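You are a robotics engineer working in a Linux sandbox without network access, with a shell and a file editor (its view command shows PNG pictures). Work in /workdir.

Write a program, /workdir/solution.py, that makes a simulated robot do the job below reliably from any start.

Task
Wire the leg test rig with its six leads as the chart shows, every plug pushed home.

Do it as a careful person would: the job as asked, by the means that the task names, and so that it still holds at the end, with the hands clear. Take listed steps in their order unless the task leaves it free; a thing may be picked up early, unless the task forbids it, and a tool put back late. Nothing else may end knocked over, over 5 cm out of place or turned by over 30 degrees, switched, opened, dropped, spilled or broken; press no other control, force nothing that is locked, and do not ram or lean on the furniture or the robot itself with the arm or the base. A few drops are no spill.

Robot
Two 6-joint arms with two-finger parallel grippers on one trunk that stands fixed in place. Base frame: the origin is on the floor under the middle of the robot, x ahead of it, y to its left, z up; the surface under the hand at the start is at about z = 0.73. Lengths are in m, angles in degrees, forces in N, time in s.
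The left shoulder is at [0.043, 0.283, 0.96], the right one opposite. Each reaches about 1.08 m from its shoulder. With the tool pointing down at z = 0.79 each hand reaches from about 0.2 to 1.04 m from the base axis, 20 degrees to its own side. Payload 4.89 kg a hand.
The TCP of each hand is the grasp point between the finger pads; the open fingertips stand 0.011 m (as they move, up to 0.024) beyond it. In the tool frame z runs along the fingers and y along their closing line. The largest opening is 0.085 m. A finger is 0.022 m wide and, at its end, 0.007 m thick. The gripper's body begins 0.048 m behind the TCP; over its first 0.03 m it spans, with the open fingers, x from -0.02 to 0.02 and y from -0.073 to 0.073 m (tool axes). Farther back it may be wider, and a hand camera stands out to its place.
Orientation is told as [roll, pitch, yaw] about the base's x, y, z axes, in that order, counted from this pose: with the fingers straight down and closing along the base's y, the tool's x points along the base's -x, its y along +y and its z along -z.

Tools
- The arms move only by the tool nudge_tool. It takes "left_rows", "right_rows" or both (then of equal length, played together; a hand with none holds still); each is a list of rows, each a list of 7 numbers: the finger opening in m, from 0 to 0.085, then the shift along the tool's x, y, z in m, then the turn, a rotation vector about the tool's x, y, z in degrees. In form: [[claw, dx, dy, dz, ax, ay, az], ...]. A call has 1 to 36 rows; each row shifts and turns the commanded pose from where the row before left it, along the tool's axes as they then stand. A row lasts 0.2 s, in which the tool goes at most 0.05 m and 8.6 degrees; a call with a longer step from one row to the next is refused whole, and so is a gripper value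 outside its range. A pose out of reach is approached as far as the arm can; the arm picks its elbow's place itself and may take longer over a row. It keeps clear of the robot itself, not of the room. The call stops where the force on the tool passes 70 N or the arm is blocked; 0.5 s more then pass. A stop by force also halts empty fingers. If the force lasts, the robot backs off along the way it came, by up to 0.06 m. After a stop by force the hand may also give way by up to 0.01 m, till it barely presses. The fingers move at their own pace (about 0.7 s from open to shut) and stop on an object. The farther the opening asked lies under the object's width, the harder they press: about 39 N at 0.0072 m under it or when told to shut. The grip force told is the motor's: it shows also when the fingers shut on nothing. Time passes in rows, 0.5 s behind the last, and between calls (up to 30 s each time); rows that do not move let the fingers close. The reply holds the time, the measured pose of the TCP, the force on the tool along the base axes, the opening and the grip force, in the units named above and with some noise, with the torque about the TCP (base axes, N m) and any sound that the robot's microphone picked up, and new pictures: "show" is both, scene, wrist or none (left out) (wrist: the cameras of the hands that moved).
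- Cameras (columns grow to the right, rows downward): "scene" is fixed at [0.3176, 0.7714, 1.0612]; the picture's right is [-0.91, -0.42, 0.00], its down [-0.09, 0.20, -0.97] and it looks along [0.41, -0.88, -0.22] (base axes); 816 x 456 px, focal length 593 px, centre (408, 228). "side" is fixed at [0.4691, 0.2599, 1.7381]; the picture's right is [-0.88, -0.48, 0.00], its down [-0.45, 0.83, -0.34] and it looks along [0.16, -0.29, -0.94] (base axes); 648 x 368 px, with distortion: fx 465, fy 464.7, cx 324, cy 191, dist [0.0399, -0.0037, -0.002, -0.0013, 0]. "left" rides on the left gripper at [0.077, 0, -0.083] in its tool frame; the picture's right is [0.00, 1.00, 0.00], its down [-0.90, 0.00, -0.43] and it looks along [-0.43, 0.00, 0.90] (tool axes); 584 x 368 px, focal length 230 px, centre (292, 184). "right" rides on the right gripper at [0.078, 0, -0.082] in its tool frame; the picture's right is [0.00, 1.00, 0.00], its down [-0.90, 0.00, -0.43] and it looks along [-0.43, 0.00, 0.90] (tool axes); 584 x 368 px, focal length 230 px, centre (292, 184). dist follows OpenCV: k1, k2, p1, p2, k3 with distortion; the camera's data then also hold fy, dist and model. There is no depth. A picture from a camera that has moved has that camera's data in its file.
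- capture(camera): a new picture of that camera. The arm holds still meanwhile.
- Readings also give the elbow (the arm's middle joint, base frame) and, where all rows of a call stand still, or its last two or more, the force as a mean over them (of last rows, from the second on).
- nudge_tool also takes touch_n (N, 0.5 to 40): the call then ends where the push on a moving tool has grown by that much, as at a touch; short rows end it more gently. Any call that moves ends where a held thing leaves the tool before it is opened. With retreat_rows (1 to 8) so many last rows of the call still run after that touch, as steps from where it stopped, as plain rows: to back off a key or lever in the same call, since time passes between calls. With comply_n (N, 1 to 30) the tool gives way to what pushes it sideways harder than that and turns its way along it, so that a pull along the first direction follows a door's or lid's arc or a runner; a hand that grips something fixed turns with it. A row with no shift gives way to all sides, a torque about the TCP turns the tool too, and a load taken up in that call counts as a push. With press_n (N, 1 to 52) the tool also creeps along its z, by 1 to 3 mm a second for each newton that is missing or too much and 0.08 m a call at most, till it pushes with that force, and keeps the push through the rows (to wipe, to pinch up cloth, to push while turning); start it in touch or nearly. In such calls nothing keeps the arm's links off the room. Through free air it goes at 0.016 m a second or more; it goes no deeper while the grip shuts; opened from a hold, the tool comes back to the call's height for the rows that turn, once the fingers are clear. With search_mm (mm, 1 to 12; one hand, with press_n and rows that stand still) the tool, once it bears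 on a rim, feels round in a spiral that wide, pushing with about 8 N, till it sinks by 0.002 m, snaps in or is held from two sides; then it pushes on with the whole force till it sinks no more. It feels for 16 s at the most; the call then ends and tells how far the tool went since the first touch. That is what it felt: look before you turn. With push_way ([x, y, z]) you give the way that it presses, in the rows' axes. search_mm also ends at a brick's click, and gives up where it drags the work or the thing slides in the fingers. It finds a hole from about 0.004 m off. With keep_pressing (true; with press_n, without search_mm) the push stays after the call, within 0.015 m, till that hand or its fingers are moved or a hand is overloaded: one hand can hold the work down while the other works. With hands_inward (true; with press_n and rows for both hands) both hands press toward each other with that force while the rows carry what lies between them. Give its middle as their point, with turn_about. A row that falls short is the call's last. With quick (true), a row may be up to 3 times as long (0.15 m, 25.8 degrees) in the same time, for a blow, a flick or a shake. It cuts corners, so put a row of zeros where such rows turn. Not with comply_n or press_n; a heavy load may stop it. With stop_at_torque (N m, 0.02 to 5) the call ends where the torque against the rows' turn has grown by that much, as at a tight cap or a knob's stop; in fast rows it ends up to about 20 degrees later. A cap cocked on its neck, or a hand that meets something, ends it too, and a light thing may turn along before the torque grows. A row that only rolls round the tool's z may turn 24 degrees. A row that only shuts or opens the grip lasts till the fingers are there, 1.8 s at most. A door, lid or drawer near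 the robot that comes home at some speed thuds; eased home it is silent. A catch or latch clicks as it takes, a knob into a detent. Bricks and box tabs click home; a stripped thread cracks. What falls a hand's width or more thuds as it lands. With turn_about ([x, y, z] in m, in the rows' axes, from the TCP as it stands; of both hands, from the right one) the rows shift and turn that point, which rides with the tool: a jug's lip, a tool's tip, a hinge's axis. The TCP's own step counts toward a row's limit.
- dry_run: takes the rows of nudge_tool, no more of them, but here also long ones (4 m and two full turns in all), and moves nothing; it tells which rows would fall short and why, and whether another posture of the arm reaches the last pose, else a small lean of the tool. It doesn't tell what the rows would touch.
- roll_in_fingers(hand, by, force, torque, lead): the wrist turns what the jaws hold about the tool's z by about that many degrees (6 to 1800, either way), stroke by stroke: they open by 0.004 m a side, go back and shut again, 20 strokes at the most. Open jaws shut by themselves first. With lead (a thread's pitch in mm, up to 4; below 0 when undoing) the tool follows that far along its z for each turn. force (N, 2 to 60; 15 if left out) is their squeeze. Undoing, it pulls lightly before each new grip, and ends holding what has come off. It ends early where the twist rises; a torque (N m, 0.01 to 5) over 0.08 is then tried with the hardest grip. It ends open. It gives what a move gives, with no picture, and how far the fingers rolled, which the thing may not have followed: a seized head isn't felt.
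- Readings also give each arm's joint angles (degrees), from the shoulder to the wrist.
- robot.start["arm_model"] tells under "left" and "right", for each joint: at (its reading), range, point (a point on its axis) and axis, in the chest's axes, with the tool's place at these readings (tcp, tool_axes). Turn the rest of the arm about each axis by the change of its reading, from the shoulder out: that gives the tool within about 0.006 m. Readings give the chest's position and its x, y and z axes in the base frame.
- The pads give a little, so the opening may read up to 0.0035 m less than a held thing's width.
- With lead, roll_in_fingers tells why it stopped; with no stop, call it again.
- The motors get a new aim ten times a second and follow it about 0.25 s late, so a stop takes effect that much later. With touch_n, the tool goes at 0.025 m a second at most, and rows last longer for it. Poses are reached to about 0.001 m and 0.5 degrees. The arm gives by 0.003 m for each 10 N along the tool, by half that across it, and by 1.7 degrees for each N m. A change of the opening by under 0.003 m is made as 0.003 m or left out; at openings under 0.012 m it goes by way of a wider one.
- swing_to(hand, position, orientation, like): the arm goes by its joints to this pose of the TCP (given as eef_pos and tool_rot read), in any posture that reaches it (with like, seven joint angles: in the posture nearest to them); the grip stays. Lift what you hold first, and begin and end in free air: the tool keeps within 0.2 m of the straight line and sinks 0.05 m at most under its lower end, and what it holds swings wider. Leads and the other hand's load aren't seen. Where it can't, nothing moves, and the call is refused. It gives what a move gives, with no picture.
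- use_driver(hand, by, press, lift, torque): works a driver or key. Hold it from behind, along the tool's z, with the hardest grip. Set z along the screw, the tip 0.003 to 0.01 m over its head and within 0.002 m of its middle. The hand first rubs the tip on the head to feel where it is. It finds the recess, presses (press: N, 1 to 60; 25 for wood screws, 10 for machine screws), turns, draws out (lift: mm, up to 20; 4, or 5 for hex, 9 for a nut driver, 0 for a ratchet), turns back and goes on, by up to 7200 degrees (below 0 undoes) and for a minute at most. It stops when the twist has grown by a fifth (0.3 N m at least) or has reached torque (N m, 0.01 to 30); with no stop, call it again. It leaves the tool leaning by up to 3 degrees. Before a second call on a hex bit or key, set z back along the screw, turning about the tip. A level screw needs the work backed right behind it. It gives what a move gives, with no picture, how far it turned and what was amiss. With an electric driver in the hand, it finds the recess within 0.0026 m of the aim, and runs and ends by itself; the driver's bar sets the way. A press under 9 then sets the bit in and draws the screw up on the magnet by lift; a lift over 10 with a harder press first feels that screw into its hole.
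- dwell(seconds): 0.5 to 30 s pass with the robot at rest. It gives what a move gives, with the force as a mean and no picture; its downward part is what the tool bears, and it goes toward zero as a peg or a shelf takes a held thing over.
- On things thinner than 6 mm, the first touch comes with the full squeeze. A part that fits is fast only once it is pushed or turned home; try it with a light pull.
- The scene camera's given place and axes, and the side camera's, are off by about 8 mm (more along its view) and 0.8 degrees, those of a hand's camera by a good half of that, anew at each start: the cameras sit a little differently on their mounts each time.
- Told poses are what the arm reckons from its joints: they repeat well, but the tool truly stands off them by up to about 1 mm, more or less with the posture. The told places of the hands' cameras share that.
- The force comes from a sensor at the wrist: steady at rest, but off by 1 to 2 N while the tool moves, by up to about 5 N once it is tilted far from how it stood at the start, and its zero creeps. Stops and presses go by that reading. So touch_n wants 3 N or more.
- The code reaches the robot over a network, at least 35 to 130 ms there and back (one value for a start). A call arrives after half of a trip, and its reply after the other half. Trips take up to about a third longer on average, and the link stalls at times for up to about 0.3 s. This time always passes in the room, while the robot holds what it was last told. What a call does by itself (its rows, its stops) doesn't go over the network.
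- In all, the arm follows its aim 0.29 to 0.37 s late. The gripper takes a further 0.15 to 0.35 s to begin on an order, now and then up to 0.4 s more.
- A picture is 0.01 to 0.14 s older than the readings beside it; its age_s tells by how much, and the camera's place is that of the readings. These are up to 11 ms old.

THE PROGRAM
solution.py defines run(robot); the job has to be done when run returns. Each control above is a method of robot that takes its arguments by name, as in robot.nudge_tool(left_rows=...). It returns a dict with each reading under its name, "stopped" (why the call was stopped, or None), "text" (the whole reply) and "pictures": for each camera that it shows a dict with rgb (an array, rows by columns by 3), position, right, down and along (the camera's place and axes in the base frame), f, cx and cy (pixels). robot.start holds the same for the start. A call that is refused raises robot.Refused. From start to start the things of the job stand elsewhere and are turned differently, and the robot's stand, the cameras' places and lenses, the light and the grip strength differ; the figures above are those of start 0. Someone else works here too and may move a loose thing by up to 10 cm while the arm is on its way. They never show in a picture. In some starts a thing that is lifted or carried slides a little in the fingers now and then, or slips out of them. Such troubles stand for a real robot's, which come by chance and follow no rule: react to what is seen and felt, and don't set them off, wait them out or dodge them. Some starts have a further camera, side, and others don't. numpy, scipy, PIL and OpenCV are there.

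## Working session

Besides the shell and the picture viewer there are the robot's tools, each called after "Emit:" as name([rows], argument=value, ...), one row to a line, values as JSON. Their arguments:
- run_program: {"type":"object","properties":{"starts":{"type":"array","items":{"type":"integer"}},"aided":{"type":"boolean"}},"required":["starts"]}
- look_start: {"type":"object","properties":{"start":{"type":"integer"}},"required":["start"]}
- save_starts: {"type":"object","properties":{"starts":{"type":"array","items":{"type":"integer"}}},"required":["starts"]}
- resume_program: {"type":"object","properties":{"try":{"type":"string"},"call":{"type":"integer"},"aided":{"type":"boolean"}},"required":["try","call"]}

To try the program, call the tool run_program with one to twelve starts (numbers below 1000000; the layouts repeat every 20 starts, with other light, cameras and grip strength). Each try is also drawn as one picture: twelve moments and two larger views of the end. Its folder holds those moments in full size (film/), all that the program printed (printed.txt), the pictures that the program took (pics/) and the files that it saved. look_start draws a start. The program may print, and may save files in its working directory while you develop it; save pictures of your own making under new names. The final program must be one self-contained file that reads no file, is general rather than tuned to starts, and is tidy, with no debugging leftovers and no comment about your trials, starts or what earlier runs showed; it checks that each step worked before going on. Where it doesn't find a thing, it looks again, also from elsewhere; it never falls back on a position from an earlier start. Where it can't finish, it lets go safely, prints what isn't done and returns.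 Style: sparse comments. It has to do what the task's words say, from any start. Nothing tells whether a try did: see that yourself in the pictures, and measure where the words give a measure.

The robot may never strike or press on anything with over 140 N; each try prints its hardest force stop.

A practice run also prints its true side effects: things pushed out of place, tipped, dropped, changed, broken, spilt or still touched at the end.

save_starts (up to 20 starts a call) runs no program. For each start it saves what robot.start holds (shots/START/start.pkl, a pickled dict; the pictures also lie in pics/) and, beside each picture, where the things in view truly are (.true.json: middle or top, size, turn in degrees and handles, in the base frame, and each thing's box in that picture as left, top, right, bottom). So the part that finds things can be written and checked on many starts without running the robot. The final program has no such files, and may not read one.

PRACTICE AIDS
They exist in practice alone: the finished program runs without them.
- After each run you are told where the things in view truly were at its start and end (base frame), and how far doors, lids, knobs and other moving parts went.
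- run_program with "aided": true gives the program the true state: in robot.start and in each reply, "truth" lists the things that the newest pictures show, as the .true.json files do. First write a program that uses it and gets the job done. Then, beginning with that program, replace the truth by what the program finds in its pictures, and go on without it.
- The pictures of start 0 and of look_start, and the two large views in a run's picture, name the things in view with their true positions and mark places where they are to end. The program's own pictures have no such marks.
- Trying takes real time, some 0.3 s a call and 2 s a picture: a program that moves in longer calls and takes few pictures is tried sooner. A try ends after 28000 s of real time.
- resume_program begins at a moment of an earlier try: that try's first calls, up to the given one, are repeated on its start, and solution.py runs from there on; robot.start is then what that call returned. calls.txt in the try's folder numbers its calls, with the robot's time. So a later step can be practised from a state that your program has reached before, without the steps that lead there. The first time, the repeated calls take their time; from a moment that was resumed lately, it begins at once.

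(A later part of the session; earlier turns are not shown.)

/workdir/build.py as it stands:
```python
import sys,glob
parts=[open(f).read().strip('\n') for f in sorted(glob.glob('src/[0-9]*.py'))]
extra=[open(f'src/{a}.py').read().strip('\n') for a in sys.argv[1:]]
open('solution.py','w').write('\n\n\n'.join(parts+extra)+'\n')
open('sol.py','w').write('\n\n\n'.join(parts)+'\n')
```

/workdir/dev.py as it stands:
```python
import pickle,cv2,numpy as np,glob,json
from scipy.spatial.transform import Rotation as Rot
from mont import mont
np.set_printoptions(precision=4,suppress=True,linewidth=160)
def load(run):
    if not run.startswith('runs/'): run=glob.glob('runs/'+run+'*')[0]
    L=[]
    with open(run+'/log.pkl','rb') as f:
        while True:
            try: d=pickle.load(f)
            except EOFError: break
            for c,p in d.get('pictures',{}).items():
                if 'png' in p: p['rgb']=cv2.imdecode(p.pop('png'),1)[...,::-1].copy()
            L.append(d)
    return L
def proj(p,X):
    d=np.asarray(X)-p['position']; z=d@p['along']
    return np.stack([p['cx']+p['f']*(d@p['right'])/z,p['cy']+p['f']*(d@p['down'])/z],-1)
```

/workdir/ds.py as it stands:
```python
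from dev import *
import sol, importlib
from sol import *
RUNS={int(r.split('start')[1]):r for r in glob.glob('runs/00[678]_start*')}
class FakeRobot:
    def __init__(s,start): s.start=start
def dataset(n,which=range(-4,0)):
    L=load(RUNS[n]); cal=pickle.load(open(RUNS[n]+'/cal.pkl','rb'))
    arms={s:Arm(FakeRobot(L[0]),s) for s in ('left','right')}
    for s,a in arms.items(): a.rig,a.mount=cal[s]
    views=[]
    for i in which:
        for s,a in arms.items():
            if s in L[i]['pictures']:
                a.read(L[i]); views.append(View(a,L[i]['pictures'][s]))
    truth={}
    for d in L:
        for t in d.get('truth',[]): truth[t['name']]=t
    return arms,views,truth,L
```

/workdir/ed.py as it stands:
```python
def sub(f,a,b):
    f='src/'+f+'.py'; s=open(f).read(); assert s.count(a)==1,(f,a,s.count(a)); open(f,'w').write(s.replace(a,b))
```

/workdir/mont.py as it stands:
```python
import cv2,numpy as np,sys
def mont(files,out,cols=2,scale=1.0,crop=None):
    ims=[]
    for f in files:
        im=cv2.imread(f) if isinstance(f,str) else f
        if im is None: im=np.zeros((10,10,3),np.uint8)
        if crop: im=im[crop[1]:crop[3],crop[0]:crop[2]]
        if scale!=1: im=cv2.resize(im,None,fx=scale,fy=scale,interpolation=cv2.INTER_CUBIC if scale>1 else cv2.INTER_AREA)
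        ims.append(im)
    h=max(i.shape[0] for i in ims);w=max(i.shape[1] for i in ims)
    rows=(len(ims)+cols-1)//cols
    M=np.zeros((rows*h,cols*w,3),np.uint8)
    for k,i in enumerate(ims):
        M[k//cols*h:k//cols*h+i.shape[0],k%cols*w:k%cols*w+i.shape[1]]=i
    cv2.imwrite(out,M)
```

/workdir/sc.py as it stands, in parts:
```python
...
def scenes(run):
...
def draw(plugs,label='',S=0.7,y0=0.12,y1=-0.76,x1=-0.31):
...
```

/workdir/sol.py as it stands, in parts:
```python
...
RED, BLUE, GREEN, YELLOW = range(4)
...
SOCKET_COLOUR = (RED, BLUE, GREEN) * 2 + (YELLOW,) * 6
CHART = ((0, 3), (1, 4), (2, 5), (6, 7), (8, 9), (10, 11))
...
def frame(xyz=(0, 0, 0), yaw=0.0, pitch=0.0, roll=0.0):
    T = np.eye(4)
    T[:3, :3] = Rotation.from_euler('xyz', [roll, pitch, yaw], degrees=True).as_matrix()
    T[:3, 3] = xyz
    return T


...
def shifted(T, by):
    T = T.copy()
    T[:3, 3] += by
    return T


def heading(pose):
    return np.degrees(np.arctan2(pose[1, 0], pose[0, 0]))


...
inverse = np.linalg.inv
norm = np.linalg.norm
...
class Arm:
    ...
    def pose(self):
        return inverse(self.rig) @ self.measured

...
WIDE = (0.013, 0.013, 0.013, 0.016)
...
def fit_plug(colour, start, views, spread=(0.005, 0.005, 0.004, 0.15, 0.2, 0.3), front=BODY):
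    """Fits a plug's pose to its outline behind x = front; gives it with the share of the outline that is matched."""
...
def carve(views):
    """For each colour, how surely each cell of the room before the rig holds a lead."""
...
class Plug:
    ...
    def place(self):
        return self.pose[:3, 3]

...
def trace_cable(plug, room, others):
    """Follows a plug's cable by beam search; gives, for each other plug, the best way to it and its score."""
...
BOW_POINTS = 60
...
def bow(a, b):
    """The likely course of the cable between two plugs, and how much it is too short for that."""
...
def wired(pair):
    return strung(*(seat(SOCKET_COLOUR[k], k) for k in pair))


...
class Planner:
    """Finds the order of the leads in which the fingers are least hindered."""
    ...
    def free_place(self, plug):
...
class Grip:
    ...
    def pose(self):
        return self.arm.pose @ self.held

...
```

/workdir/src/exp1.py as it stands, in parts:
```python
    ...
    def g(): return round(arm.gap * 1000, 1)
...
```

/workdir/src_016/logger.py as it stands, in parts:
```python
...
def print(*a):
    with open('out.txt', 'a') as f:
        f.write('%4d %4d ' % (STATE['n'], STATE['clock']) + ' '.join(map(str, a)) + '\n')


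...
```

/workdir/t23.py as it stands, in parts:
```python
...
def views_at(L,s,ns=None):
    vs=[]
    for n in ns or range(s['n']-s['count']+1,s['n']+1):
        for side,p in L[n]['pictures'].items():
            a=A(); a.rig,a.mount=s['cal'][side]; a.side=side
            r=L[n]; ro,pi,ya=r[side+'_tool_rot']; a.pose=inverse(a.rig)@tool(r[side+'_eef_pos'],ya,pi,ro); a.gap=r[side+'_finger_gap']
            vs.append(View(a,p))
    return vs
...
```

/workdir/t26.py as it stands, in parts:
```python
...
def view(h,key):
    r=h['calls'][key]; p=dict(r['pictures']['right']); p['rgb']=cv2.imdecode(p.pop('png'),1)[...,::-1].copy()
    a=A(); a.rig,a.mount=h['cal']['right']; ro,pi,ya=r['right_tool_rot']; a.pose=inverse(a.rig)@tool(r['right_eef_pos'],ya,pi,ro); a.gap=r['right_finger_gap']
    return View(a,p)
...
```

```bash
cd /workdir && python3 - <<'E'
from ed import sub
sub('70_hand','''        self.held = self.seen = None

    @property
    def square(self):
        return -0.0013 < self.arm.gap - WIDE[self.colour] < 0.0008
''','''        self.held = self.seen = None
        self.seen_rolls = []

    @property
    def square(self):
        return -0.0013 < self.arm.gap - WIDE[self.colour] < 0.0018

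    @property
    def roll(self):
        """How far the plug is rolled between the fingers: their gap tells the amount, the pictures the way."""
        excess = self.arm.gap - WIDE[self.colour]
        if self.colour != YELLOW or excess < 0.00025:
            return 0
        return np.copysign(excess / 0.00019, sum(self.seen_rolls))
''')
sub('70_hand','''        local = inverse(view.hand) @ pose
        if match > 0.45:
''','''        local = inverse(view.hand) @ pose
        rolled = fit_plug(self.colour, pose, [view], (0.002, 0.001, 0.001, 0.2, 0.01, 0.01))[0]
        self.seen_rolls.append((inverse(pose) @ rolled)[2, 1])
        if match > 0.45:
''')
sub('70_hand','''        if self.arm.gap < WIDE[self.colour] - 0.0013:
            goal, self.opening = shifted(goal, (0, 0, 0.01)) @ frame(roll=next(self.arm.leans)), 0.021
''','''        if not self.square:
            goal, self.opening = shifted(goal, (0, 0, 0.01)) @ frame(roll=next(self.arm.leans)), self.arm.gap + 0.008
''')
sub('70_hand','''        for dy, dz in ((0, 0), (0.0012, 0), (-0.0012, 0), (0, 0.002), (0, -0.002)):
            aim = shifted(home, (0, side + dy, dz))
''','''        for dy, dz, way in ((0, 0, 1), (0.0012, 0, 1), (-0.0012, 0, 1), (0, 0, -1), (0, 0.002, 1), (0, -0.002, 1)):
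            aim = shifted(home, (0, side + dy, dz)) @ frame(roll=-way * self.roll)
''')
sub('70_hand','''            print('  ready', (''','''            if self.roll: print('  ROLL', round(self.roll, 1), np.degrees(self.seen_rolls).round(1))
            print('  ready', (''')
E
python3 build.py logger
cat > t27.py <<'E'
from sc import *
import sol
for run,n in (('017_start99',191),('017_start99',256),('011_start39',173)):
    s=[s for s in scenes(run) if s['n']==n][0]; P=s['plugs']
    p=[q for q in P if q.socket==6][0].mate
    pl=Planner(P,set(),[]); g=pl.free_place(p)
    c=bow(Plug(3,g),p.mate)[0]; d=np.diff(c,axis=0); ang=np.diff(np.unwrap(np.arctan2(d[:,1],d[:,0])))
    print(run,n,p.place.round(3),'->',g[:3,3].round(3),'radius',(norm(d[1:],axis=1)/abs(ang)).min().round(4))
for pair in CHART:
    c=wired(pair)[:BOW_POINTS,:3]; d=np.diff(c,axis=0); ang=np.diff(np.unwrap(np.arctan2(d[:,1],d[:,0]))); print(pair,(norm(d[1:],axis=1)/abs(ang)).min().round(4),end='; ')
E
python3 t27.py
```

```text
017_start99 191 [-0.138 -0.452  0.009] -> [-0.21  -0.412  0.006] radius 0.0012
017_start99 256 [-0.055 -0.428  0.009] -> [-0.17  -0.428  0.006] radius 0.0045
011_start39 173 [-0.14  -0.452  0.009] -> [-0.22  -0.422  0.006] radius 0.001
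(0, 3) 0.0832; (1, 4) 0.0874; (2, 5) 0.0747; (6, 7) 0.0137; (8, 9) 0.0114; (10, 11) 0.0157; 
```

```bash
cd /workdir && python3 - <<'E'
from ed import sub
sub('60_plan','''def left_first(plug):
    """A lead's two plugs, so that the first goes to the left socket without a twist in the cable."""
    a, b = plug, plug.mate
    steps = np.r_[[-a.pose[:3, 0]], np.diff(a.cable[::2], axis=0), [b.pose[:3, 0]]]
    turning = np.degrees(np.diff(np.unwrap(np.arctan2(steps[:, 1], steps[:, 0]))).sum())
    return (a, b) if turning + heading(a.pose) - heading(b.pose) > 0 else (b, a)
''','''def bends(steps):
    return np.diff(np.unwrap(np.arctan2(steps[:, 1], steps[:, 0])))


def sharpest_bend(course):
    steps = np.diff(course, axis=0)
    return (abs(bends(steps)) / norm(steps[1:], axis=1)).max()


def left_first(plug):
    """A lead's two plugs, so that the first goes to the left socket without a twist in the cable."""
    a, b = plug, plug.mate
    turning = bends(np.r_[[-a.pose[:3, 0]], np.diff(a.cable[::2], axis=0), [b.pose[:3, 0]]]).sum()
    return (a, b) if np.degrees(turning) + heading(a.pose) - heading(b.pose) > 0 else (b, a)
''')
sub('60_plan','''        """A measure of how badly a plug would lie: near other leads or arches to come, taut, or across its mate."""
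        arches = [pair for pair in CHART if plug.colour == YELLOW or SOCKET_COLOUR[pair[0]] != plug.colour]
''','''        """A measure of how badly a plug would lie: near other leads or their arches, taut, kinked or across its mate."""
        arches = [pair for pair in CHART if (plug.colour == YELLOW or SOCKET_COLOUR[pair[0]] != plug.colour)
                  and not (plug.mate and plug.mate.socket in pair)]
''')
sub('60_plan','''                cost += bow(moved, plug.mate)[1] / (0.04 if plug.mate.socket is None else 0.002)
''','''                course, excess = bow(moved, plug.mate)
                cost += excess / (0.04 if plug.mate.socket is None else 0.002)
                cost += np.interp(sharpest_bend(course), (110, 300), (0, 4)) * (plug.colour == YELLOW)
''')
E
python3 build.py logger; python3 t27.py; python3 - <<'E'
from sc import *
s=[s for s in scenes('017_start100') if s['n']<=137][-1]
a=draw(s['plugs'],'100',S=1.0)
s=[s for s in scenes('017_start99') if s['n']<=192][-1]
b=draw(s['plugs'],'99',S=1.0)
cv2.imwrite('v/a.png',np.concatenate([a,b]))
E
```

```text
017_start99 191 [-0.138 -0.452  0.009] -> [-0.07  -0.422  0.006] radius 0.0109
017_start99 256 [-0.055 -0.428  0.009] -> [-0.06  -0.418  0.006] radius 0.0103
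011_start39 173 [-0.14  -0.452  0.009] -> [-0.07  -0.422  0.006] radius 0.011
(0, 3) 0.0832; (1, 4) 0.0874; (2, 5) 0.0747; (6, 7) 0.0137; (8, 9) 0.0114; (10, 11) 0.0157; 
```

View /workdir/v/a.png

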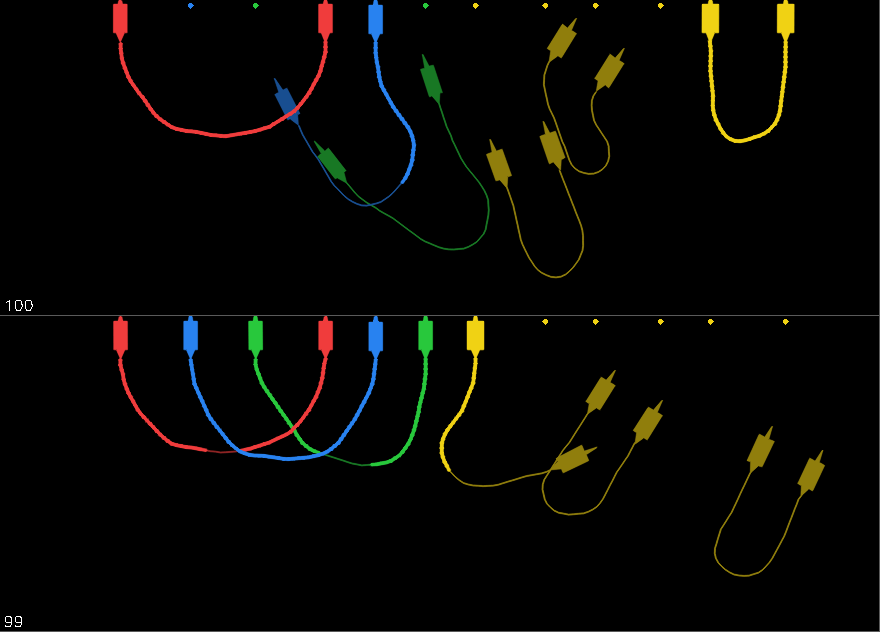

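Emit:
run_program(starts=[119,139,159,101,102,103,104,105,114,120])

```text
start 119: the program ran to its end; ended at 747 s after 299 calls; force stops 0; side effects: none; picture: runs/020_start119/film.png
truly, at the start (base frame, m): power lead middle [0.726, 0.338, 0.733]; power plug middle [0.824, 0.385, 0.736], turned -92.0 degrees; power plug middle [0.82, 0.282, 0.736], turned -92.0 degrees; sensor lead middle [0.637, 0.102, 0.733]; sensor plug middle [0.739, 0.137, 0.736], turned -96.0 degrees; sensor plug middle [0.729, 0.047, 0.736], turned -96.0 degrees; sensor lead middle [0.737, 0.083, 0.735]; sensor plug middle [0.834, 0.138, 0.736], turned -92.0 degrees; sensor plug middle [0.831, 0.048, 0.736], turned -92.0 degrees; bus lead middle [0.651, -0.039, 0.733]; bus plug middle [0.736, -0.049, 0.736], turned -116.0 degrees; bus plug middle [0.711, -0.1, 0.737], turned -116.0 degrees; bus lead middle [0.707, -0.112, 0.733]; bus plug middle [0.79, -0.131, 0.736], turned -122.0 degrees; bus plug middle [0.76, -0.179, 0.736], turned -122.0 degrees; bus lead middle [0.648, -0.282, 0.733]
truly, at the end (base frame, m): power lead middle [0.764, 0.247, 0.758]; power plug middle [0.846, 0.35, 0.772], turned -90.0 degrees; power plug middle [0.846, 0.145, 0.772], turned -90.0 degrees; sensor lead middle [0.761, 0.188, 0.759]; sensor plug middle [0.848, 0.28, 0.772], turned -90.0 degrees; sensor plug middle [0.848, 0.095, 0.772], turned -90.0 degrees; sensor lead middle [0.76, 0.123, 0.756]; sensor plug middle [0.848, 0.215, 0.772], turned -90.0 degrees; sensor plug middle [0.848, 0.045, 0.772], turned -90.0 degrees; bus lead middle [0.768, -0.04, 0.765]; bus plug middle [0.848, -0.005, 0.772], turned -90.0 degrees; bus plug middle [0.848, -0.075,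 0.772], turned -90.0 degrees; bus lead middle [0.768, -0.157, 0.764]; bus plug middle [0.848, -0.125, 0.772], turned -90.0 degrees; bus plug middle [0.848, -0.19, 0.772], turned -90.0 degrees; bus lead middle [0.769, -0.277, 0.764]

start 139: the program ran to its end; ended at 821 s after 333 calls; force stops 0; side effects: none; picture: runs/020_start139/film.png
truly, at the start (base frame, m): power lead middle [0.726, 0.338, 0.733]; power plug middle [0.824, 0.385, 0.736], turned -92.0 degrees; power plug middle [0.82, 0.282, 0.736], turned -92.0 degrees; sensor lead middle [0.637, 0.102, 0.733]; sensor plug middle [0.739, 0.137, 0.736], turned -96.0 degrees; sensor plug middle [0.729, 0.047, 0.736], turned -96.0 degrees; sensor lead middle [0.737, 0.083, 0.735]; sensor plug middle [0.834, 0.138, 0.736], turned -92.0 degrees; sensor plug middle [0.831, 0.048, 0.736], turned -92.0 degrees; bus lead middle [0.651, -0.039, 0.733]; bus plug middle [0.736, -0.049, 0.736], turned -116.0 degrees; bus plug middle [0.711, -0.1, 0.737], turned -116.0 degrees; bus lead middle [0.707, -0.112, 0.733]; bus plug middle [0.79, -0.131, 0.736], turned -122.0 degrees; bus plug middle [0.76, -0.179, 0.736], turned -122.0 degrees; bus lead middle [0.648, -0.282, 0.733]
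truly, at the end (base frame, m): power lead middle [0.763, 0.247, 0.758]; power plug middle [0.846, 0.35, 0.772], turned -90.0 degrees; power plug middle [0.846, 0.145, 0.772], turned -90.0 degrees; sensor lead middle [0.761, 0.188, 0.759]; sensor plug middle [0.848, 0.28, 0.772], turned -90.0 degrees; sensor plug middle [0.848, 0.095, 0.772], turned -90.0 degrees; sensor lead middle [0.76, 0.123, 0.756]; sensor plug middle [0.848, 0.215, 0.772], turned -90.0 degrees; sensor plug middle [0.848, 0.045, 0.772], turned -90.0 degrees; bus lead middle [0.768, -0.04, 0.764]; bus plug middle [0.848, -0.005, 0.772], turned -90.0 degrees; bus plug middle [0.848, -0.075, 0.772], turned -90.0 degrees; bus lead middle [0.768, -0.157, 0.762]; bus plug middle [0.848, -0.125, 0.771], turned -90.0 degrees; bus plug middle [0.848, -0.19, 0.772], turned -90.0 degrees; bus lead middle [0.769, -0.277, 0.764]

start 159: the program ran to its end; ended at 862 s after 353 calls; force stops 0; side effects: none; picture: runs/020_start159/film.png
truly, at the start (base frame, m): power lead middle [0.726, 0.338, 0.733]; power plug middle [0.824, 0.385, 0.736], turned -92.0 degrees; power plug middle [0.82, 0.282, 0.736], turned -92.0 degrees; sensor lead middle [0.637, 0.102, 0.733]; sensor plug middle [0.739, 0.137, 0.736], turned -96.0 degrees; sensor plug middle [0.729, 0.047, 0.736], turned -96.0 degrees; sensor lead middle [0.737, 0.083, 0.735]; sensor plug middle [0.834, 0.138, 0.736], turned -92.0 degrees; sensor plug middle [0.831, 0.048, 0.736], turned -92.0 degrees; bus lead middle [0.651, -0.039, 0.733]; bus plug middle [0.736, -0.049, 0.736], turned -116.0 degrees; bus plug middle [0.711, -0.1, 0.737], turned -116.0 degrees; bus lead middle [0.707, -0.112, 0.733]; bus plug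 middle [0.79, -0.131, 0.736], turned -122.0 degrees; bus plug middle [0.76, -0.179, 0.736], turned -122.0 degrees; bus lead middle [0.648, -0.282, 0.733]
truly, at the end (base frame, m): power lead middle [0.763, 0.247, 0.758]; power plug middle [0.846, 0.35, 0.772], turned -90.0 degrees; power plug middle [0.846, 0.145, 0.772], turned -90.0 degrees; sensor lead middle [0.761, 0.188, 0.759]; sensor plug middle [0.848, 0.28, 0.772], turned -90.0 degrees; sensor plug middle [0.848, 0.095, 0.772], turned -90.0 degrees; sensor lead middle [0.76, 0.123, 0.756]; sensor plug middle [0.848, 0.215, 0.772], turned -90.0 degrees; sensor plug middle [0.848, 0.045, 0.772], turned -90.0 degrees; bus lead middle [0.768, -0.04, 0.765]; bus plug middle [0.848, -0.005, 0.772], turned -90.0 degrees; bus plug middle [0.848, -0.075, 0.773], turned -90.0 degrees; bus lead middle [0.768, -0.157, 0.765]; bus plug middle [0.848, -0.125, 0.772], turned -90.0 degrees; bus plug middle [0.848, -0.19, 0.772], turned -90.0 degrees; bus lead middle [0.769, -0.277, 0.763]

start 101: the program ran to its end; ended at 700 s after 290 calls; force stops 0; side effects: none; picture: runs/020_start101/film.png
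truly, at the start (base frame, m): power lead middle [0.565, 0.293, 0.733]; power plug middle [0.664, 0.337, 0.736], turned -95.0 degrees; power plug middle [0.656, 0.233, 0.736], turned -95.0 degrees; sensor lead middle [0.477, 0.087, 0.733]; sensor plug middle [0.536, 0.177, 0.736], turned -58.0 degrees; sensor plug middle [0.583, 0.101, 0.736], turned -58.0 degrees; sensor lead middle [0.575, 0.062, 0.734]; sensor plug middle [0.666, 0.11, 0.736], turned -84.0 degrees; sensor plug middle [0.676, 0.021, 0.736], turned -84.0 degrees; bus lead middle [0.589, -0.04, 0.733]; bus plug middle [0.674, -0.033, 0.736], turned -104.0 degrees; bus plug middle [0.66, -0.088, 0.736], turned -104.0 degrees; bus lead middle [0.59, -0.187, 0.733]; bus plug middle [0.675, -0.193, 0.736], turned -113.0 degrees; bus plug middle [0.653, -0.245, 0.736], turned -113.0 degrees; bus lead middle [0.508, -0.367, 0.733]
truly, at the end (base frame, m): power lead middle [0.613, 0.197, 0.759]; power plug middle [0.696, 0.3, 0.772], turned -89.0 degrees; power plug middle [0.696, 0.095, 0.772], turned -90.0 degrees; sensor lead middle [0.611, 0.138, 0.76]; sensor plug middle [0.698, 0.23, 0.772], turned -90.0 degrees; sensor plug middle [0.698, 0.045, 0.772], turned -90.0 degrees; sensor lead middle [0.61, 0.084, 0.757]; sensor plug middle [0.698, 0.165, 0.772], turned -90.0 degrees; sensor plug middle [0.698, -0.005, 0.772], turned -90.0 degrees; bus lead middle [0.618, -0.09, 0.764]; bus plug middle [0.698, -0.054, 0.772], turned -90.0 degrees; bus plug middle [0.698, -0.125, 0.772], turned -90.0 degrees; bus lead middle [0.618, -0.207, 0.765]; bus plug middle [0.698, -0.174, 0.772], turned -90.0 degrees; bus plug middle [0.698, -0.24, 0.772], turned -90.0 degrees; bus lead middle [0.619, -0.327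, 0.764]

start 102: the program ran to its end; ended at 774 s after 317 calls; force stops 0; side effects: none; picture: runs/020_start102/film.png
truly, at the start (base frame, m): power lead middle [0.524, 0.295, 0.733]; power plug middle [0.631, 0.31, 0.736], turned -111.0 degrees; power plug middle [0.596, 0.212, 0.737], turned -111.0 degrees; sensor lead middle [0.613, 0.187, 0.733]; sensor plug middle [0.688, 0.264, 0.736], turned -71.0 degrees; sensor plug middle [0.72, 0.18, 0.736], turned -68.0 degrees; sensor lead middle [0.563, 0.102, 0.734]; sensor plug middle [0.671, 0.129, 0.737], turned -98.0 degrees; sensor plug middle [0.647, 0.04, 0.736], turned -101.0 degrees; bus lead middle [0.627, -0.013, 0.733]; bus plug middle [0.712, -0.019, 0.736], turned -113.0 degrees; bus plug middle [0.69, -0.071, 0.736], turned -113.0 degrees; bus lead middle [0.597, -0.12, 0.733]; bus plug middle [0.68, -0.138, 0.736], turned -121.0 degrees; bus plug middle [0.651, -0.186, 0.736], turned -121.0 degrees; bus lead middle [0.525, -0.29, 0.733]
truly, at the end (base frame, m): power lead middle [0.663, 0.247, 0.76]; power plug middle [0.746, 0.35, 0.772], turned -90.0 degrees; power plug middle [0.746, 0.145, 0.772], turned -90.0 degrees; sensor lead middle [0.662, 0.189, 0.755]; sensor plug middle [0.748, 0.28, 0.772], turned -89.0 degrees; sensor plug middle [0.748, 0.095, 0.772], turned -91.0 degrees; sensor lead middle [0.659, 0.13, 0.757]; sensor plug middle [0.748, 0.215, 0.772], turned -90.0 degrees; sensor plug middle [0.748, 0.045, 0.772], turned -90.0 degrees; bus lead middle [0.668, -0.04, 0.765]; bus plug middle [0.748, -0.005, 0.772], turned -90.0 degrees; bus plug middle [0.748, -0.075, 0.772], turned -90.0 degrees; bus lead middle [0.668, -0.157, 0.765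]; bus plug middle [0.747, -0.125, 0.772], turned -90.0 degrees; bus plug middle [0.748, -0.19, 0.772], turned -90.0 degrees; bus lead middle [0.669, -0.277, 0.764]

start 103: the program ran to its end; ended at 667 s after 269 calls; force stops 0; side effects: none; picture: runs/020_start103/film.png
truly, at the start (base frame, m): power lead middle [0.68, 0.38, 0.733]; power plug middle [0.788, 0.368, 0.736], turned -125.0 degrees; power plug middle [0.728, 0.282, 0.736], turned -125.0 degrees; sensor lead middle [0.676, 0.186, 0.733]; sensor plug middle [0.769, 0.239, 0.736], turned -85.0 degrees; sensor plug middle [0.777, 0.149, 0.736], turned -85.0 degrees; sensor lead middle [0.587, 0.018, 0.733]; sensor plug middle [0.675, 0.08, 0.736], turned -80.0 degrees; sensor plug middle [0.69, -0.009, 0.736], turned -80.0 degrees; bus lead middle [0.699, -0.133, 0.733]; bus plug middle [0.772, -0.09, 0.736], turned -79.0 degrees; bus plug middle [0.783, -0.145, 0.736], turned -79.0 degrees; bus lead middle [0.569, -0.196, 0.733]; bus plug middle [0.652, -0.178, 0.736], turned -97.0 degrees; bus plug middle [0.646, -0.234, 0.736], turned -97.0 degrees; bus lead middle [0.703, -0.32, 0.733]
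truly, at the end (base frame, m): power lead middle [0.713, 0.197, 0.756]; power plug middle [0.796, 0.3, 0.771], turned -90.0 degrees; power plug middle [0.796, 0.095, 0.772], turned -90.0 degrees; sensor lead middle [0.712, 0.138, 0.754]; sensor plug middle [0.798, 0.23, 0.772], turned -90.0 degrees; sensor plug middle [0.798, 0.045, 0.772], turned -91.0 degrees; sensor lead middle [0.709, 0.079, 0.759]; sensor plug middle [0.798, 0.165, 0.772], turned -90.0 degrees; sensor plug middle [0.798, -0.005, 0.772], turned -90.0 degrees; bus lead middle [0.718, -0.09, 0.764]; bus plug middle [0.798, -0.055, 0.772], turned -90.0 degrees; bus plug middle [0.798, -0.125, 0.772], turned -90.0 degrees; bus lead middle [0.718, -0.207, 0.765]; bus plug middle [0.798, -0.175, 0.772], turned -90.0 degrees; bus plug middle [0.798, -0.24, 0.772], turned -90.0 degrees; bus lead middle [0.718, -0.327, 0.765]

start 104: the program ran to its end; ended at 711 s after 284 calls; force stops 0; side effects: none; picture: runs/020_start104/film.png
truly, at the start (base frame, m): power lead middle [0.559, 0.209, 0.733]; power plug middle [0.645, 0.276, 0.736], turned -81.0 degrees; power plug middle [0.661, 0.173, 0.736], turned -81.0 degrees; sensor lead middle [0.585, 0.009, 0.734]; sensor plug middle [0.665, 0.078, 0.736], turned -74.0 degrees; sensor plug middle [0.691, -0.008, 0.736], turned -75.0 degrees; sensor lead middle [0.613, -0.015, 0.733]; sensor plug middle [0.706, 0.038, 0.736], turned -85.0 degrees; sensor plug middle [0.713, -0.052, 0.736], turned -85.0 degrees; bus lead middle [0.599, -0.204, 0.733]; bus plug middle [0.683, -0.192, 0.736], turned -101.0 degrees; bus plug middle [0.673, -0.247, 0.736], turned -101.0 degrees; bus lead middle [0.559, -0.335, 0.735];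 bus plug middle [0.634, -0.297, 0.736], turned -83.0 degrees; bus plug middle [0.643, -0.352, 0.737], turned -84.0 degrees; bus lead middle [0.574, -0.385, 0.733]
truly, at the end (base frame, m): power lead middle [0.663, 0.097, 0.759]; power plug middle [0.746, 0.2, 0.772], turned -90.0 degrees; power plug middle [0.746, -0.005, 0.772], turned -90.0 degrees; sensor lead middle [0.661, 0.038, 0.757]; sensor plug middle [0.748, 0.13, 0.772], turned -90.0 degrees; sensor plug middle [0.748, -0.055, 0.772], turned -90.0 degrees; sensor lead middle [0.66, -0.02, 0.754]; sensor plug middle [0.748, 0.065, 0.772], turned -90.0 degrees; sensor plug middle [0.748, -0.105, 0.772], turned -90.0 degrees; bus lead middle [0.668, -0.19, 0.764]; bus plug middle [0.748, -0.155, 0.772], turned -90.0 degrees; bus plug middle [0.748, -0.225, 0.772], turned -90.0 degrees; bus lead middle [0.668, -0.307, 0.764]; bus plug middle [0.748, -0.275, 0.772], turned -90.0 degrees; bus plug middle [0.748, -0.34, 0.772], turned -90.0 degrees; bus lead middle [0.668, -0.427, 0.764]

start 105: the program ran to its end; ended at 743 s after 291 calls; force stops 0; side effects: none; picture: runs/020_start105/film.png
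truly, at the start (base frame, m): power lead middle [0.601, 0.327, 0.733]; power plug middle [0.703, 0.364, 0.736], turned -99.0 degrees; power plug middle [0.687, 0.261, 0.736], turned -99.0 degrees; sensor lead middle [0.555, 0.17, 0.733]; sensor plug middle [0.659, 0.196, 0.736], turned -102.0 degrees; sensor plug middle [0.642, 0.105, 0.737], turned -102.0 degrees; sensor lead middle [0.675, 0.109, 0.733]; sensor plug middle [0.754, 0.18, 0.736], turned -73.0 degrees; sensor plug middle [0.781, 0.094, 0.736], turned -73.0 degrees; bus lead middle [0.613, 0.041, 0.733]; bus plug middle [0.698, 0.036, 0.736], turned -111.0 degrees; bus plug middle [0.677, -0.016, 0.736], turned -113.0 degrees; bus lead middle [0.621, -0.119, 0.733]; bus plug middle [0.7, -0.088, 0.736], turned -88.0 degrees; bus plug middle [0.703, -0.144, 0.736], turned -88.0 degrees; bus lead middle [0.622, -0.227, 0.733]
truly, at the end (base frame, m): power lead middle [0.713, 0.297, 0.758]; power plug middle [0.796, 0.4, 0.772], turned -90.0 degrees; power plug middle [0.796, 0.195, 0.772], turned -90.0 degrees; sensor lead middle [0.711, 0.239, 0.759]; sensor plug middle [0.798, 0.33, 0.772], turned -90.0 degrees; sensor plug middle [0.798, 0.145, 0.772], turned -90.0 degrees; sensor lead middle [0.71, 0.18, 0.753]; sensor plug middle [0.798, 0.265, 0.772], turned -90.0 degrees; sensor plug middle [0.798, 0.095, 0.772], turned -90.0 degrees; bus lead middle [0.718, 0.01, 0.765]; bus plug middle [0.798, 0.045, 0.772], turned -90.0 degrees; bus plug middle [0.798, -0.025, 0.772], turned -90.0 degrees; bus lead middle [0.718, -0.107, 0.764]; bus plug middle [0.798, -0.075, 0.772], turned -90.0 degrees; bus plug middle [0.798, -0.14, 0.772], turned -90.0 degrees; bus lead middle [0.719, -0.227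, 0.764]

start 114: the program ran to its end; ended at 827 s after 318 calls; force stops 0; side effects: none; picture: runs/020_start114/film.png
truly, at the start (base frame, m): power lead middle [0.548, 0.247, 0.733]; power plug middle [0.645, 0.296, 0.736], turned -91.0 degrees; power plug middle [0.643, 0.192, 0.736], turned -91.0 degrees; sensor lead middle [0.465, 0.058, 0.733]; sensor plug middle [0.571, 0.072, 0.736], turned -107.0 degrees; sensor plug middle [0.544, -0.014, 0.736], turned -107.0 degrees; sensor lead middle [0.553, 0.001, 0.735]; sensor plug middle [0.651, 0.038, 0.736], turned -92.0 degrees; sensor plug middle [0.648, -0.052, 0.736], turned -92.0 degrees; bus lead middle [0.464, -0.083, 0.733]; bus plug middle [0.547, -0.059, 0.736], turned -93.0 degrees; bus plug middle [0.543, -0.114, 0.737], turned -91.0 degrees; bus lead middle [0.602, -0.122, 0.733]; bus plug middle [0.687, -0.123, 0.736], turned -110.0 degrees; bus plug middle [0.668, -0.176, 0.736], turned -110.0 degrees; bus lead middle [0.529, -0.377, 0.733]
truly, at the end (base frame, m): power lead middle [0.613, 0.147, 0.758]; power plug middle [0.696, 0.25, 0.772], turned -90.0 degrees; power plug middle [0.696, 0.045, 0.772], turned -90.0 degrees; sensor lead middle [0.611, 0.088, 0.759]; sensor plug middle [0.699, 0.18, 0.772], turned -90.0 degrees; sensor plug middle [0.698, -0.005, 0.772], turned -90.0 degrees; sensor lead middle [0.61, 0.033, 0.756]; sensor plug middle [0.698, 0.115, 0.772], turned -90.0 degrees; sensor plug middle [0.698, -0.055, 0.772], turned -90.0 degrees; bus lead middle [0.65, -0.289, 0.761]; bus plug middle [0.698, -0.225, 0.772], turned -90.0 degrees; bus plug middle [0.698, -0.29, 0.772], turned -90.0 degrees; bus lead middle [0.618, -0.14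, 0.765]; bus plug middle [0.698, -0.105, 0.772], turned -90.0 degrees; bus plug middle [0.698, -0.175, 0.772], turned -90.0 degrees; bus lead middle [0.618, -0.377, 0.764]

start 120: the program ran to its end; ended at 828 s after 329 calls; force stops 0; side effects: none; picture: runs/020_start120/film.png
truly, at the start (base frame, m): power lead middle [0.664, 0.24, 0.733]; power plug middle [0.724, 0.331, 0.736], turned -62.0 degrees; power plug middle [0.773, 0.239, 0.736], turned -62.0 degrees; sensor lead middle [0.575, 0.101, 0.733]; sensor plug middle [0.682, 0.104, 0.736], turned -113.0 degrees; sensor plug middle [0.647, 0.021, 0.737], turned -113.0 degrees; sensor lead middle [0.685, 0.018, 0.733]; sensor plug middle [0.785, 0.066, 0.736], turned -93.0 degrees; sensor plug middle [0.781, -0.023, 0.736], turned -93.0 degrees; bus lead middle [0.585, -0.13, 0.733]; bus plug middle [0.652, -0.078, 0.736], turned -71.0 degrees; bus plug middle [0.67, -0.131, 0.736], turned -71.0 degrees; bus lead middle [0.687, -0.157, 0.733]; bus plug middle [0.775, -0.143, 0.736], turned -122.0 degrees; bus plug middle [0.746, -0.191, 0.736], turned -122.0 degrees; bus lead middle [0.641, -0.338, 0.733]
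truly, at the end (base frame, m): power lead middle [0.714, 0.197, 0.757]; power plug middle [0.796, 0.3, 0.772], turned -90.0 degrees; power plug middle [0.796, 0.095, 0.772], turned -90.0 degrees; sensor lead middle [0.711, 0.138, 0.757]; sensor plug middle [0.798, 0.23, 0.772], turned -90.0 degrees; sensor plug middle [0.798, 0.045, 0.772], turned -90.0 degrees; sensor lead middle [0.709, 0.076, 0.758]; sensor plug middle [0.798, 0.165, 0.772], turned -90.0 degrees; sensor plug middle [0.798, -0.005, 0.772], turned -90.0 degrees; bus lead middle [0.718, -0.09, 0.764]; bus plug middle [0.798, -0.055, 0.772], turned -90.0 degrees; bus plug middle [0.798, -0.125, 0.772], turned -90.0 degrees; bus lead middle [0.729, -0.235, 0.765]; bus plug middle [0.798, -0.175, 0.772], turned -90.0 degrees; bus plug middle [0.798, -0.24, 0.772], turned -90.0 degrees; bus lead middle [0.719, -0.328, 0.764]
```

```bash
cd /workdir && cp -r src src_020; python3 summ.py 020 100 | grep -v "push1 True \[ \?[56]\.\|tow gap\|TOW?\|towed False\|-> None\|click 0" | cut -c1-100
```

```text
== runs/020_start101 moves 13 seated 12 depth 0.1 1.4 clicks 12 stage2+ 0 slides 1
    46 115 push1 True [10.4 -0.5 0.2] [-0.4 0.4 -0.9]
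    193 462 push1 True [11.6 0.1 -0. ] [-0.7 0.6 1.9]
== runs/020_start102 moves 15 seated 12 depth -0.5 0.9 clicks 12 stage2+ 6 slides 1
    162 403 MOVE red [-0.117 -0.155 0.007] -11 -> 3 [-10. -0.002 0.016 0.005 0.4 ] 6.7 ['R3:7.8', 'Y
    236 583 MEND yellow 6 False [-10. -0.002 0.016 0.0015 0. ] 0.0
    254 622 MEND yellow 9 False [-10. -0.002 0.016 0.0015 0. ] 0.0
== runs/020_start103 moves 12 seated 12 depth -0.2 1.2 clicks 12 stage2+ 1 slides 2
== runs/020_start104 moves 13 seated 12 depth 0.2 1.1 clicks 12 stage2+ 1 slides 0
== runs/020_start105 moves 14 seated 12 depth -0.3 0.9 clicks 12 stage2+ 0 slides 1
    130 328 ROLL 2.1 [2.3 2.3]
    162 411 MOVE blue [-0.124 -0.155 0.007] 42 -> 1 [-30. -0.007 0.016 0.0015 0.8 ] 7.5 ['B1:8.0', '
    174 449 MOVE blue [-0.145 -0.17 0.007] 57 -> 1 [-10. -0.002 0.016 0.0015 0. ] 6.7 ['B1:7.2', 'Y8
    186 484 MOVE blue [-0.156 -0.193 0.007] 66 -> 1 [-30. -0.002 0.009 0.0015 0.7 ] 2.4 ['B1:3.0', '
== runs/020_start114 moves 15 seated 12 depth 0.0 0.8 clicks 12 stage2+ 2 slides 2
    119 307 MEND blue 4 False [-10. -0.002 0.016 0.0015 0. ] 0.0
    138 359 MOVE blue [-0.116 -0.146 0.006] 41 -> 1 [-10. -0.002 0.016 0.0015 0. ] 12.7 ['B1:13.8', 
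    150 395 MOVE blue [-0.137 -0.163 0.006] 52 -> 1 [-20. -0.002 0.016 0.0015 0.15 ] 6.7 ['B1:7.2', 
    296 765 held 0.44 [-0.1 -0.1 -0. ]
    309 792 UNSURE [2, 2, 2, 6] [-3, -3, -3, -3, -7, -7, -6, -6, -22, -14, -22, -14]
== runs/020_start119 moves 14 seated 12 depth -0.6 0.9 clicks 12 stage2+ 2 slides 2
    96 249 hover 0.37 [-0.4 -1.3 -1.5]
    106 269 push1 True [ 8.8 -0.1 -1. ] [-0. -0.3 -0.6]
    223 561 MOVE blue [-0.121 -0.243 0.006] -57 -> 4 [-10. -0.002 0.009 0.005 0.6 ] 5.3 ['B4:7.8', '
== runs/020_start120 moves 16 seated 12 depth -0.2 1.1 clicks 12 stage2+ 2 slides 4
    95 261 MOVE blue [-0.099 -0.167 0.006] 26 -> 1 [-10. -0.002 0.016 0.0015 0. ] 6.3 ['B1:7.5', 'G2
    107 296 MOVE blue [-0.108 -0.167 0.007] 40 -> 1 [-30. -0.007 0.016 0.0015 0.8 ] 3.8 ['B1:5.0', '
    267 684 MEND yellow 11 False [-10. -0.002 0.016 0.0015 0. ] 0.0
== runs/020_start139 moves 15 seated 12 depth -0.1 0.9 clicks 12 stage2+ 0 slides 1
    137 353 MOVE blue [-0.121 -0.243 0.007] -57 -> 4 [-10. -0.002 0.009 0.0015 0.2 ] 4.6 ['B4:7.2', 
    192 502 hover 0.39 [ 0.3 -0.6 -1.9]
    198 510 held 0.24 [0.6 0.1 0. ]
    200 520 slid 0.38 0.3 [ 0.5 -0.8 -0.5] y -1.09 -0.36
    202 523 push1 True [12.9 -0.3 -0.5] [ 0.2 0.1 -0.5]
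    205 526 push1 True [15.8 0.9 -0.6] [-1.5 -1.2 1.8]
    208 529 push1 True [16.5 -0.7 1. ] [-0.5 1.3 -0.3]
    211 533 push1 True [12.4 -0.1 0.2] [1.3 1.5 0.2]
    214 536 push1 True [14.9 -0.1 1.2] [ 1.5 2.1 -2.2]
    217 540 push1 True [11.6 0.1 -1.7] [ 3. 2.3 -1.1]
    259 638 ROLL 1.6 [0.9 2.1]
== runs/020_start159 moves 17 seated 12 depth -0.3 0.7 clicks 12 stage2+ 8 slides 2
    137 354 MOVE blue [-0.122 -0.245 0.007] -57 -> 4 [-10. -0.002 0.009 0.005 0.6 ] 4.4 ['B4:7.0', '
    181 468 push1 True [ 4.8 0.7 -0.3] [-0.8 -1.1 -0.2]
    198 509 held 0.28 [ 0.9 -0.6 0. ]
    202 521 push1 True [9.5 0.1 1.5] [ 5.2 1.4 -3.9]
    213 542 MEND yellow 7 False [-10. -0.002 0.016 0.0015 0. ] 0.0
    230 579 MEND yellow 7 False [-10. -0.002 0.016 0.0015 0. ] 0.0
    248 617 MEND blue 4 False [-10. -0.002 0.016 0.0015 0. ] 0.0
    278 690 push1 True [9.1 0.2 1.6] [-0.2 0.4 -3.7]
```

```bash
cd /workdir && awk '$1>=190 && $1<=245' runs/020_start159/out.txt | sed 's/  */ /g' | cut -c1-110 | grep -v "ready\|hooked 0.0\|scene\|down False\|carry None"; python3 - <<'E'
from dev import *
ims=[]
for run,calls in (('020_start139',(192,198,200)),('020_start159',(198,200)),('020_start114',(307,))):
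    L=load(run)
    for n in calls:
        while 'right' not in L[n]['pictures']: n+=1
        im=L[n]['pictures']['right']['rgb'][::-1,::-1,::-1]
        im=cv2.resize(im[60:300,150:440] if n<300 else im[40:368,90:486],(435,360)).copy(); cv2.putText(im,run[-3:]+':'+str(n),(5,20),0,0.6,(255,255,255),2); ims.append(im)
mont(ims,'v/a.png',3)
E
```

```text
 191 498 MOVE yellow [-0.138 -0.452 0.009] -63 -> 7 [-10. -0.002 0.016 0.0015 0. ] 0.6 ['Y7:1.1', 'Y8:1.2', 'Y
 192 500 hover 0.58 [ 0.4 -1.3 -2.1]
 198 509 gap 0.016 [-0. -0.8 0.7]
 198 509 held 0.28 [ 0.9 -0.6 0. ]
 200 518 slid 0.44 0.4 [ 0.6 0.9 -0.8] y 0.75 0.39
 200 518 socket 0.82 [ 0. -0.05 0.27]
 202 521 push1 True [9.5 0.1 1.5] [ 5.2 1.4 -3.9]
 203 524 push2 False None [7.7 0. 1.1] [-29.5 -4.3 -0.9]
 204 526 push2 False None [ 6.9 -0.4 1. ] [-35.3 -5.7 0.1]
 205 527 push2 False None [5.2 0.1 1.2] [-37.6 -5.4 -2.2]
 208 531 click 0
 213 542 MEND yellow 7 False [-10. -0.002 0.016 0.0015 0. ] 0.0
 221 563 gap 0.016 [-0.7 0.3 -0.7]
 221 563 held 0.6 [1.4 0.3 0. ]
 222 564 push2 False snap [-0.7 0.2 0.2] [-8.7 -0.9 0.7]
 225 568 click 1
 230 579 MEND yellow 7 False [-10. -0.002 0.016 0.0015 0. ] 0.0
 238 600 gap 0.016 [-0.5 -0.3 -0.3]
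 238 600 held 0.63 [ 1.3 -0.1 0. ]
 239 601 push2 False None [-0.6 0.2 -0.1] [-8.5 0.1 1.1]
 240 603 push2 False None [-1.1 0. -0.3] [-16.7 -1.8 2.2]
 243 607 click 0
```

View /workdir/v/a.png

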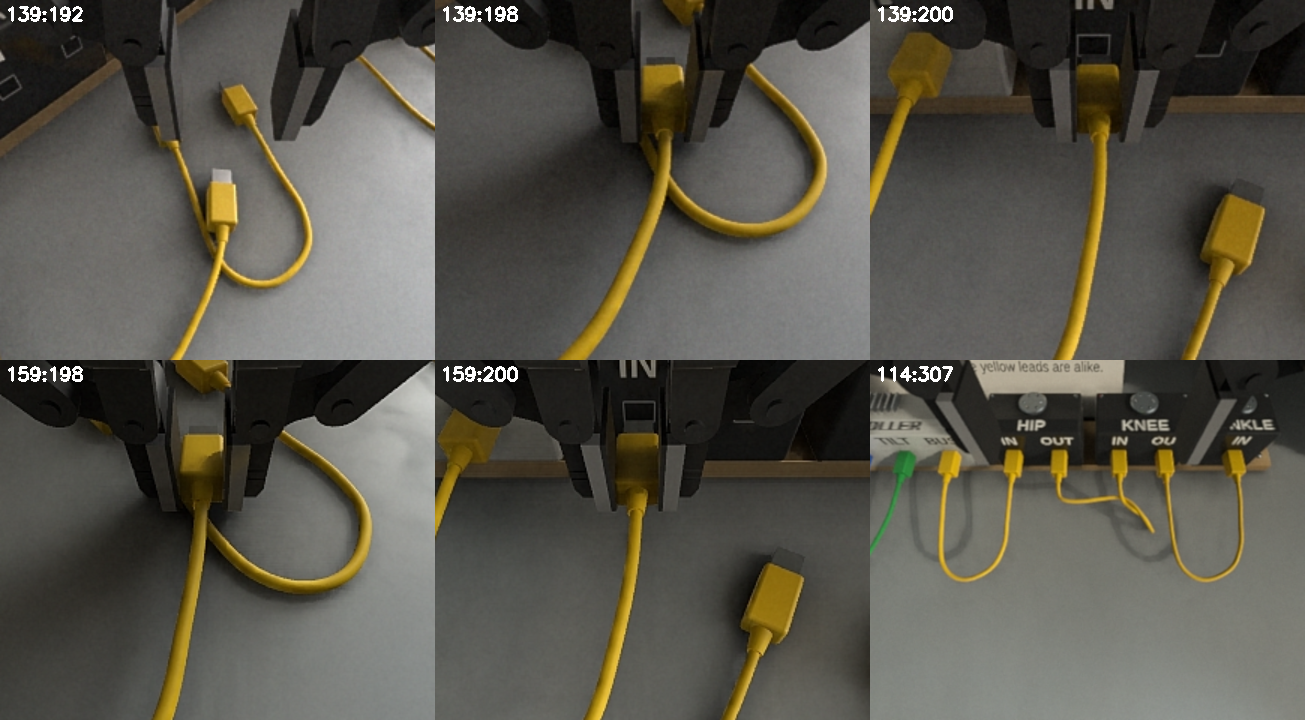

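```bash
cd /workdir && tail -4 runs/020_start114/out.txt | cut -c1-150; grep -h "MOVE yellow\|TOW" runs/020_start114/out.txt | sed 's/  */ /g' | cut -c1-100; cat > t28.py <<'E'
from t23 import *
import sol
L=load('020_start114'); S=scenes('020_start114')
for s in S[-2:]:
    vs=views_at(L,s); room=carve(vs)[3]; P=[p for p in s['plugs'] if p.colour==3]
    room=ndimage.gaussian_filter(room,(0.7,0.7,0.45),mode='nearest'); room=np.minimum(2.2*room,0.9)+0.1*room
    tr={p:trace_cable(p,room,[q for q in P if q is not p]) for p in P}
    print(s['n'],s['sure'],{(a.socket,b.socket):round(max(tr[a][b][0],tr[b][a][0])) for a,b in itertools.combinations(P,2)})
ims=[draw(s['plugs'],str(s['n']),S=0.9,y0=-0.28,y1=-0.74) for s in S[-9:-1]]
mont(ims,'v/a.png',4)
E
python3 t28.py
```

```text
 301  777   push2 False snap [-0.7 -0.1 -0.1] [-9.5 -1.8 -0.4]
 304  780   click 1
 309  792 UNSURE [2, 2, 2, 6] [-3, -3, -3, -3, -7, -7, -6, -6, -22, -14, -22, -14]
 317  817 scene 12 [(0, 0.0), (3, 0.1), (1, 0.3), (4, 0.0), (2, 0.1), (5, 0.4), (6, 0.3), (7, 0.1), (8, 0.4), (9, 0.3), (10, 0.6), (11, 0.8)]
 138 359 TOW? 12.7 1.3 (array([-0.201, -0.243, 0.026]), array([-0.205, -0.272, 0.032]))
 150 395 TOW? 6.7 1.7 (array([-0.204, -0.273, 0.026]), array([-0.204, -0.303, 0.032]))
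 183 489 MOVE yellow [-0.098 -0.619 0.006] -13 -> 10 [-10. -0.002 0.016 0.0015 0. ] 0.0 ['Y10:0.7', 
 204 541 MOVE yellow [-0.087 -0.686 0.007] -51 -> 11 [-10. -0.002 0.016 0.0015 0. ] 0.3 ['Y11:0.6', 
 225 592 MOVE yellow [-0.158 -0.315 0.006] -2 -> 8 [-10. -0.002 0.016 0.0015 0. ] 0.0 ['Y8:1.4', 'Y6
 246 649 MOVE yellow [-0.118 -0.426 0.007] 107 -> 9 [-10. -0.002 0.016 0.0015 0. ] 1.4 ['Y9:1.9', 'Y
 268 705 MOVE yellow [-0.025 -0.373 0.006] -19 -> 6 [-20. -0.002 0.016 0.0015 0.15 ] 0.2 ['Y6:0.6']
 289 755 MOVE yellow [-0.044 -0.426 0.006] -16 -> 7 [-10. -0.002 0.016 0.0015 0. ] 0.0 ['Y7:0.2']
309 False {(6, 7): -6, (6, 8): -21, (6, 9): -43, (6, 10): -52, (6, 11): -74, (7, 8): -45, (7, 9): -39, (7, 10): -31, (7, 11): -51, (8, 9): -21, (8, 10): -22, (8, 11): -35, (9, 10): -37, (9, 11): -14, (10, 11): -6}
317 True {(6, 7): -6, (6, 8): -22, (6, 9): -44, (6, 10): -60, (6, 11): -74, (7, 8): -45, (7, 9): -43, (7, 10): -40, (7, 11): -51, (8, 9): -30, (8, 10): -27, (8, 11): -34, (9, 10): -41, (9, 11): -13, (10, 11): -5}
```

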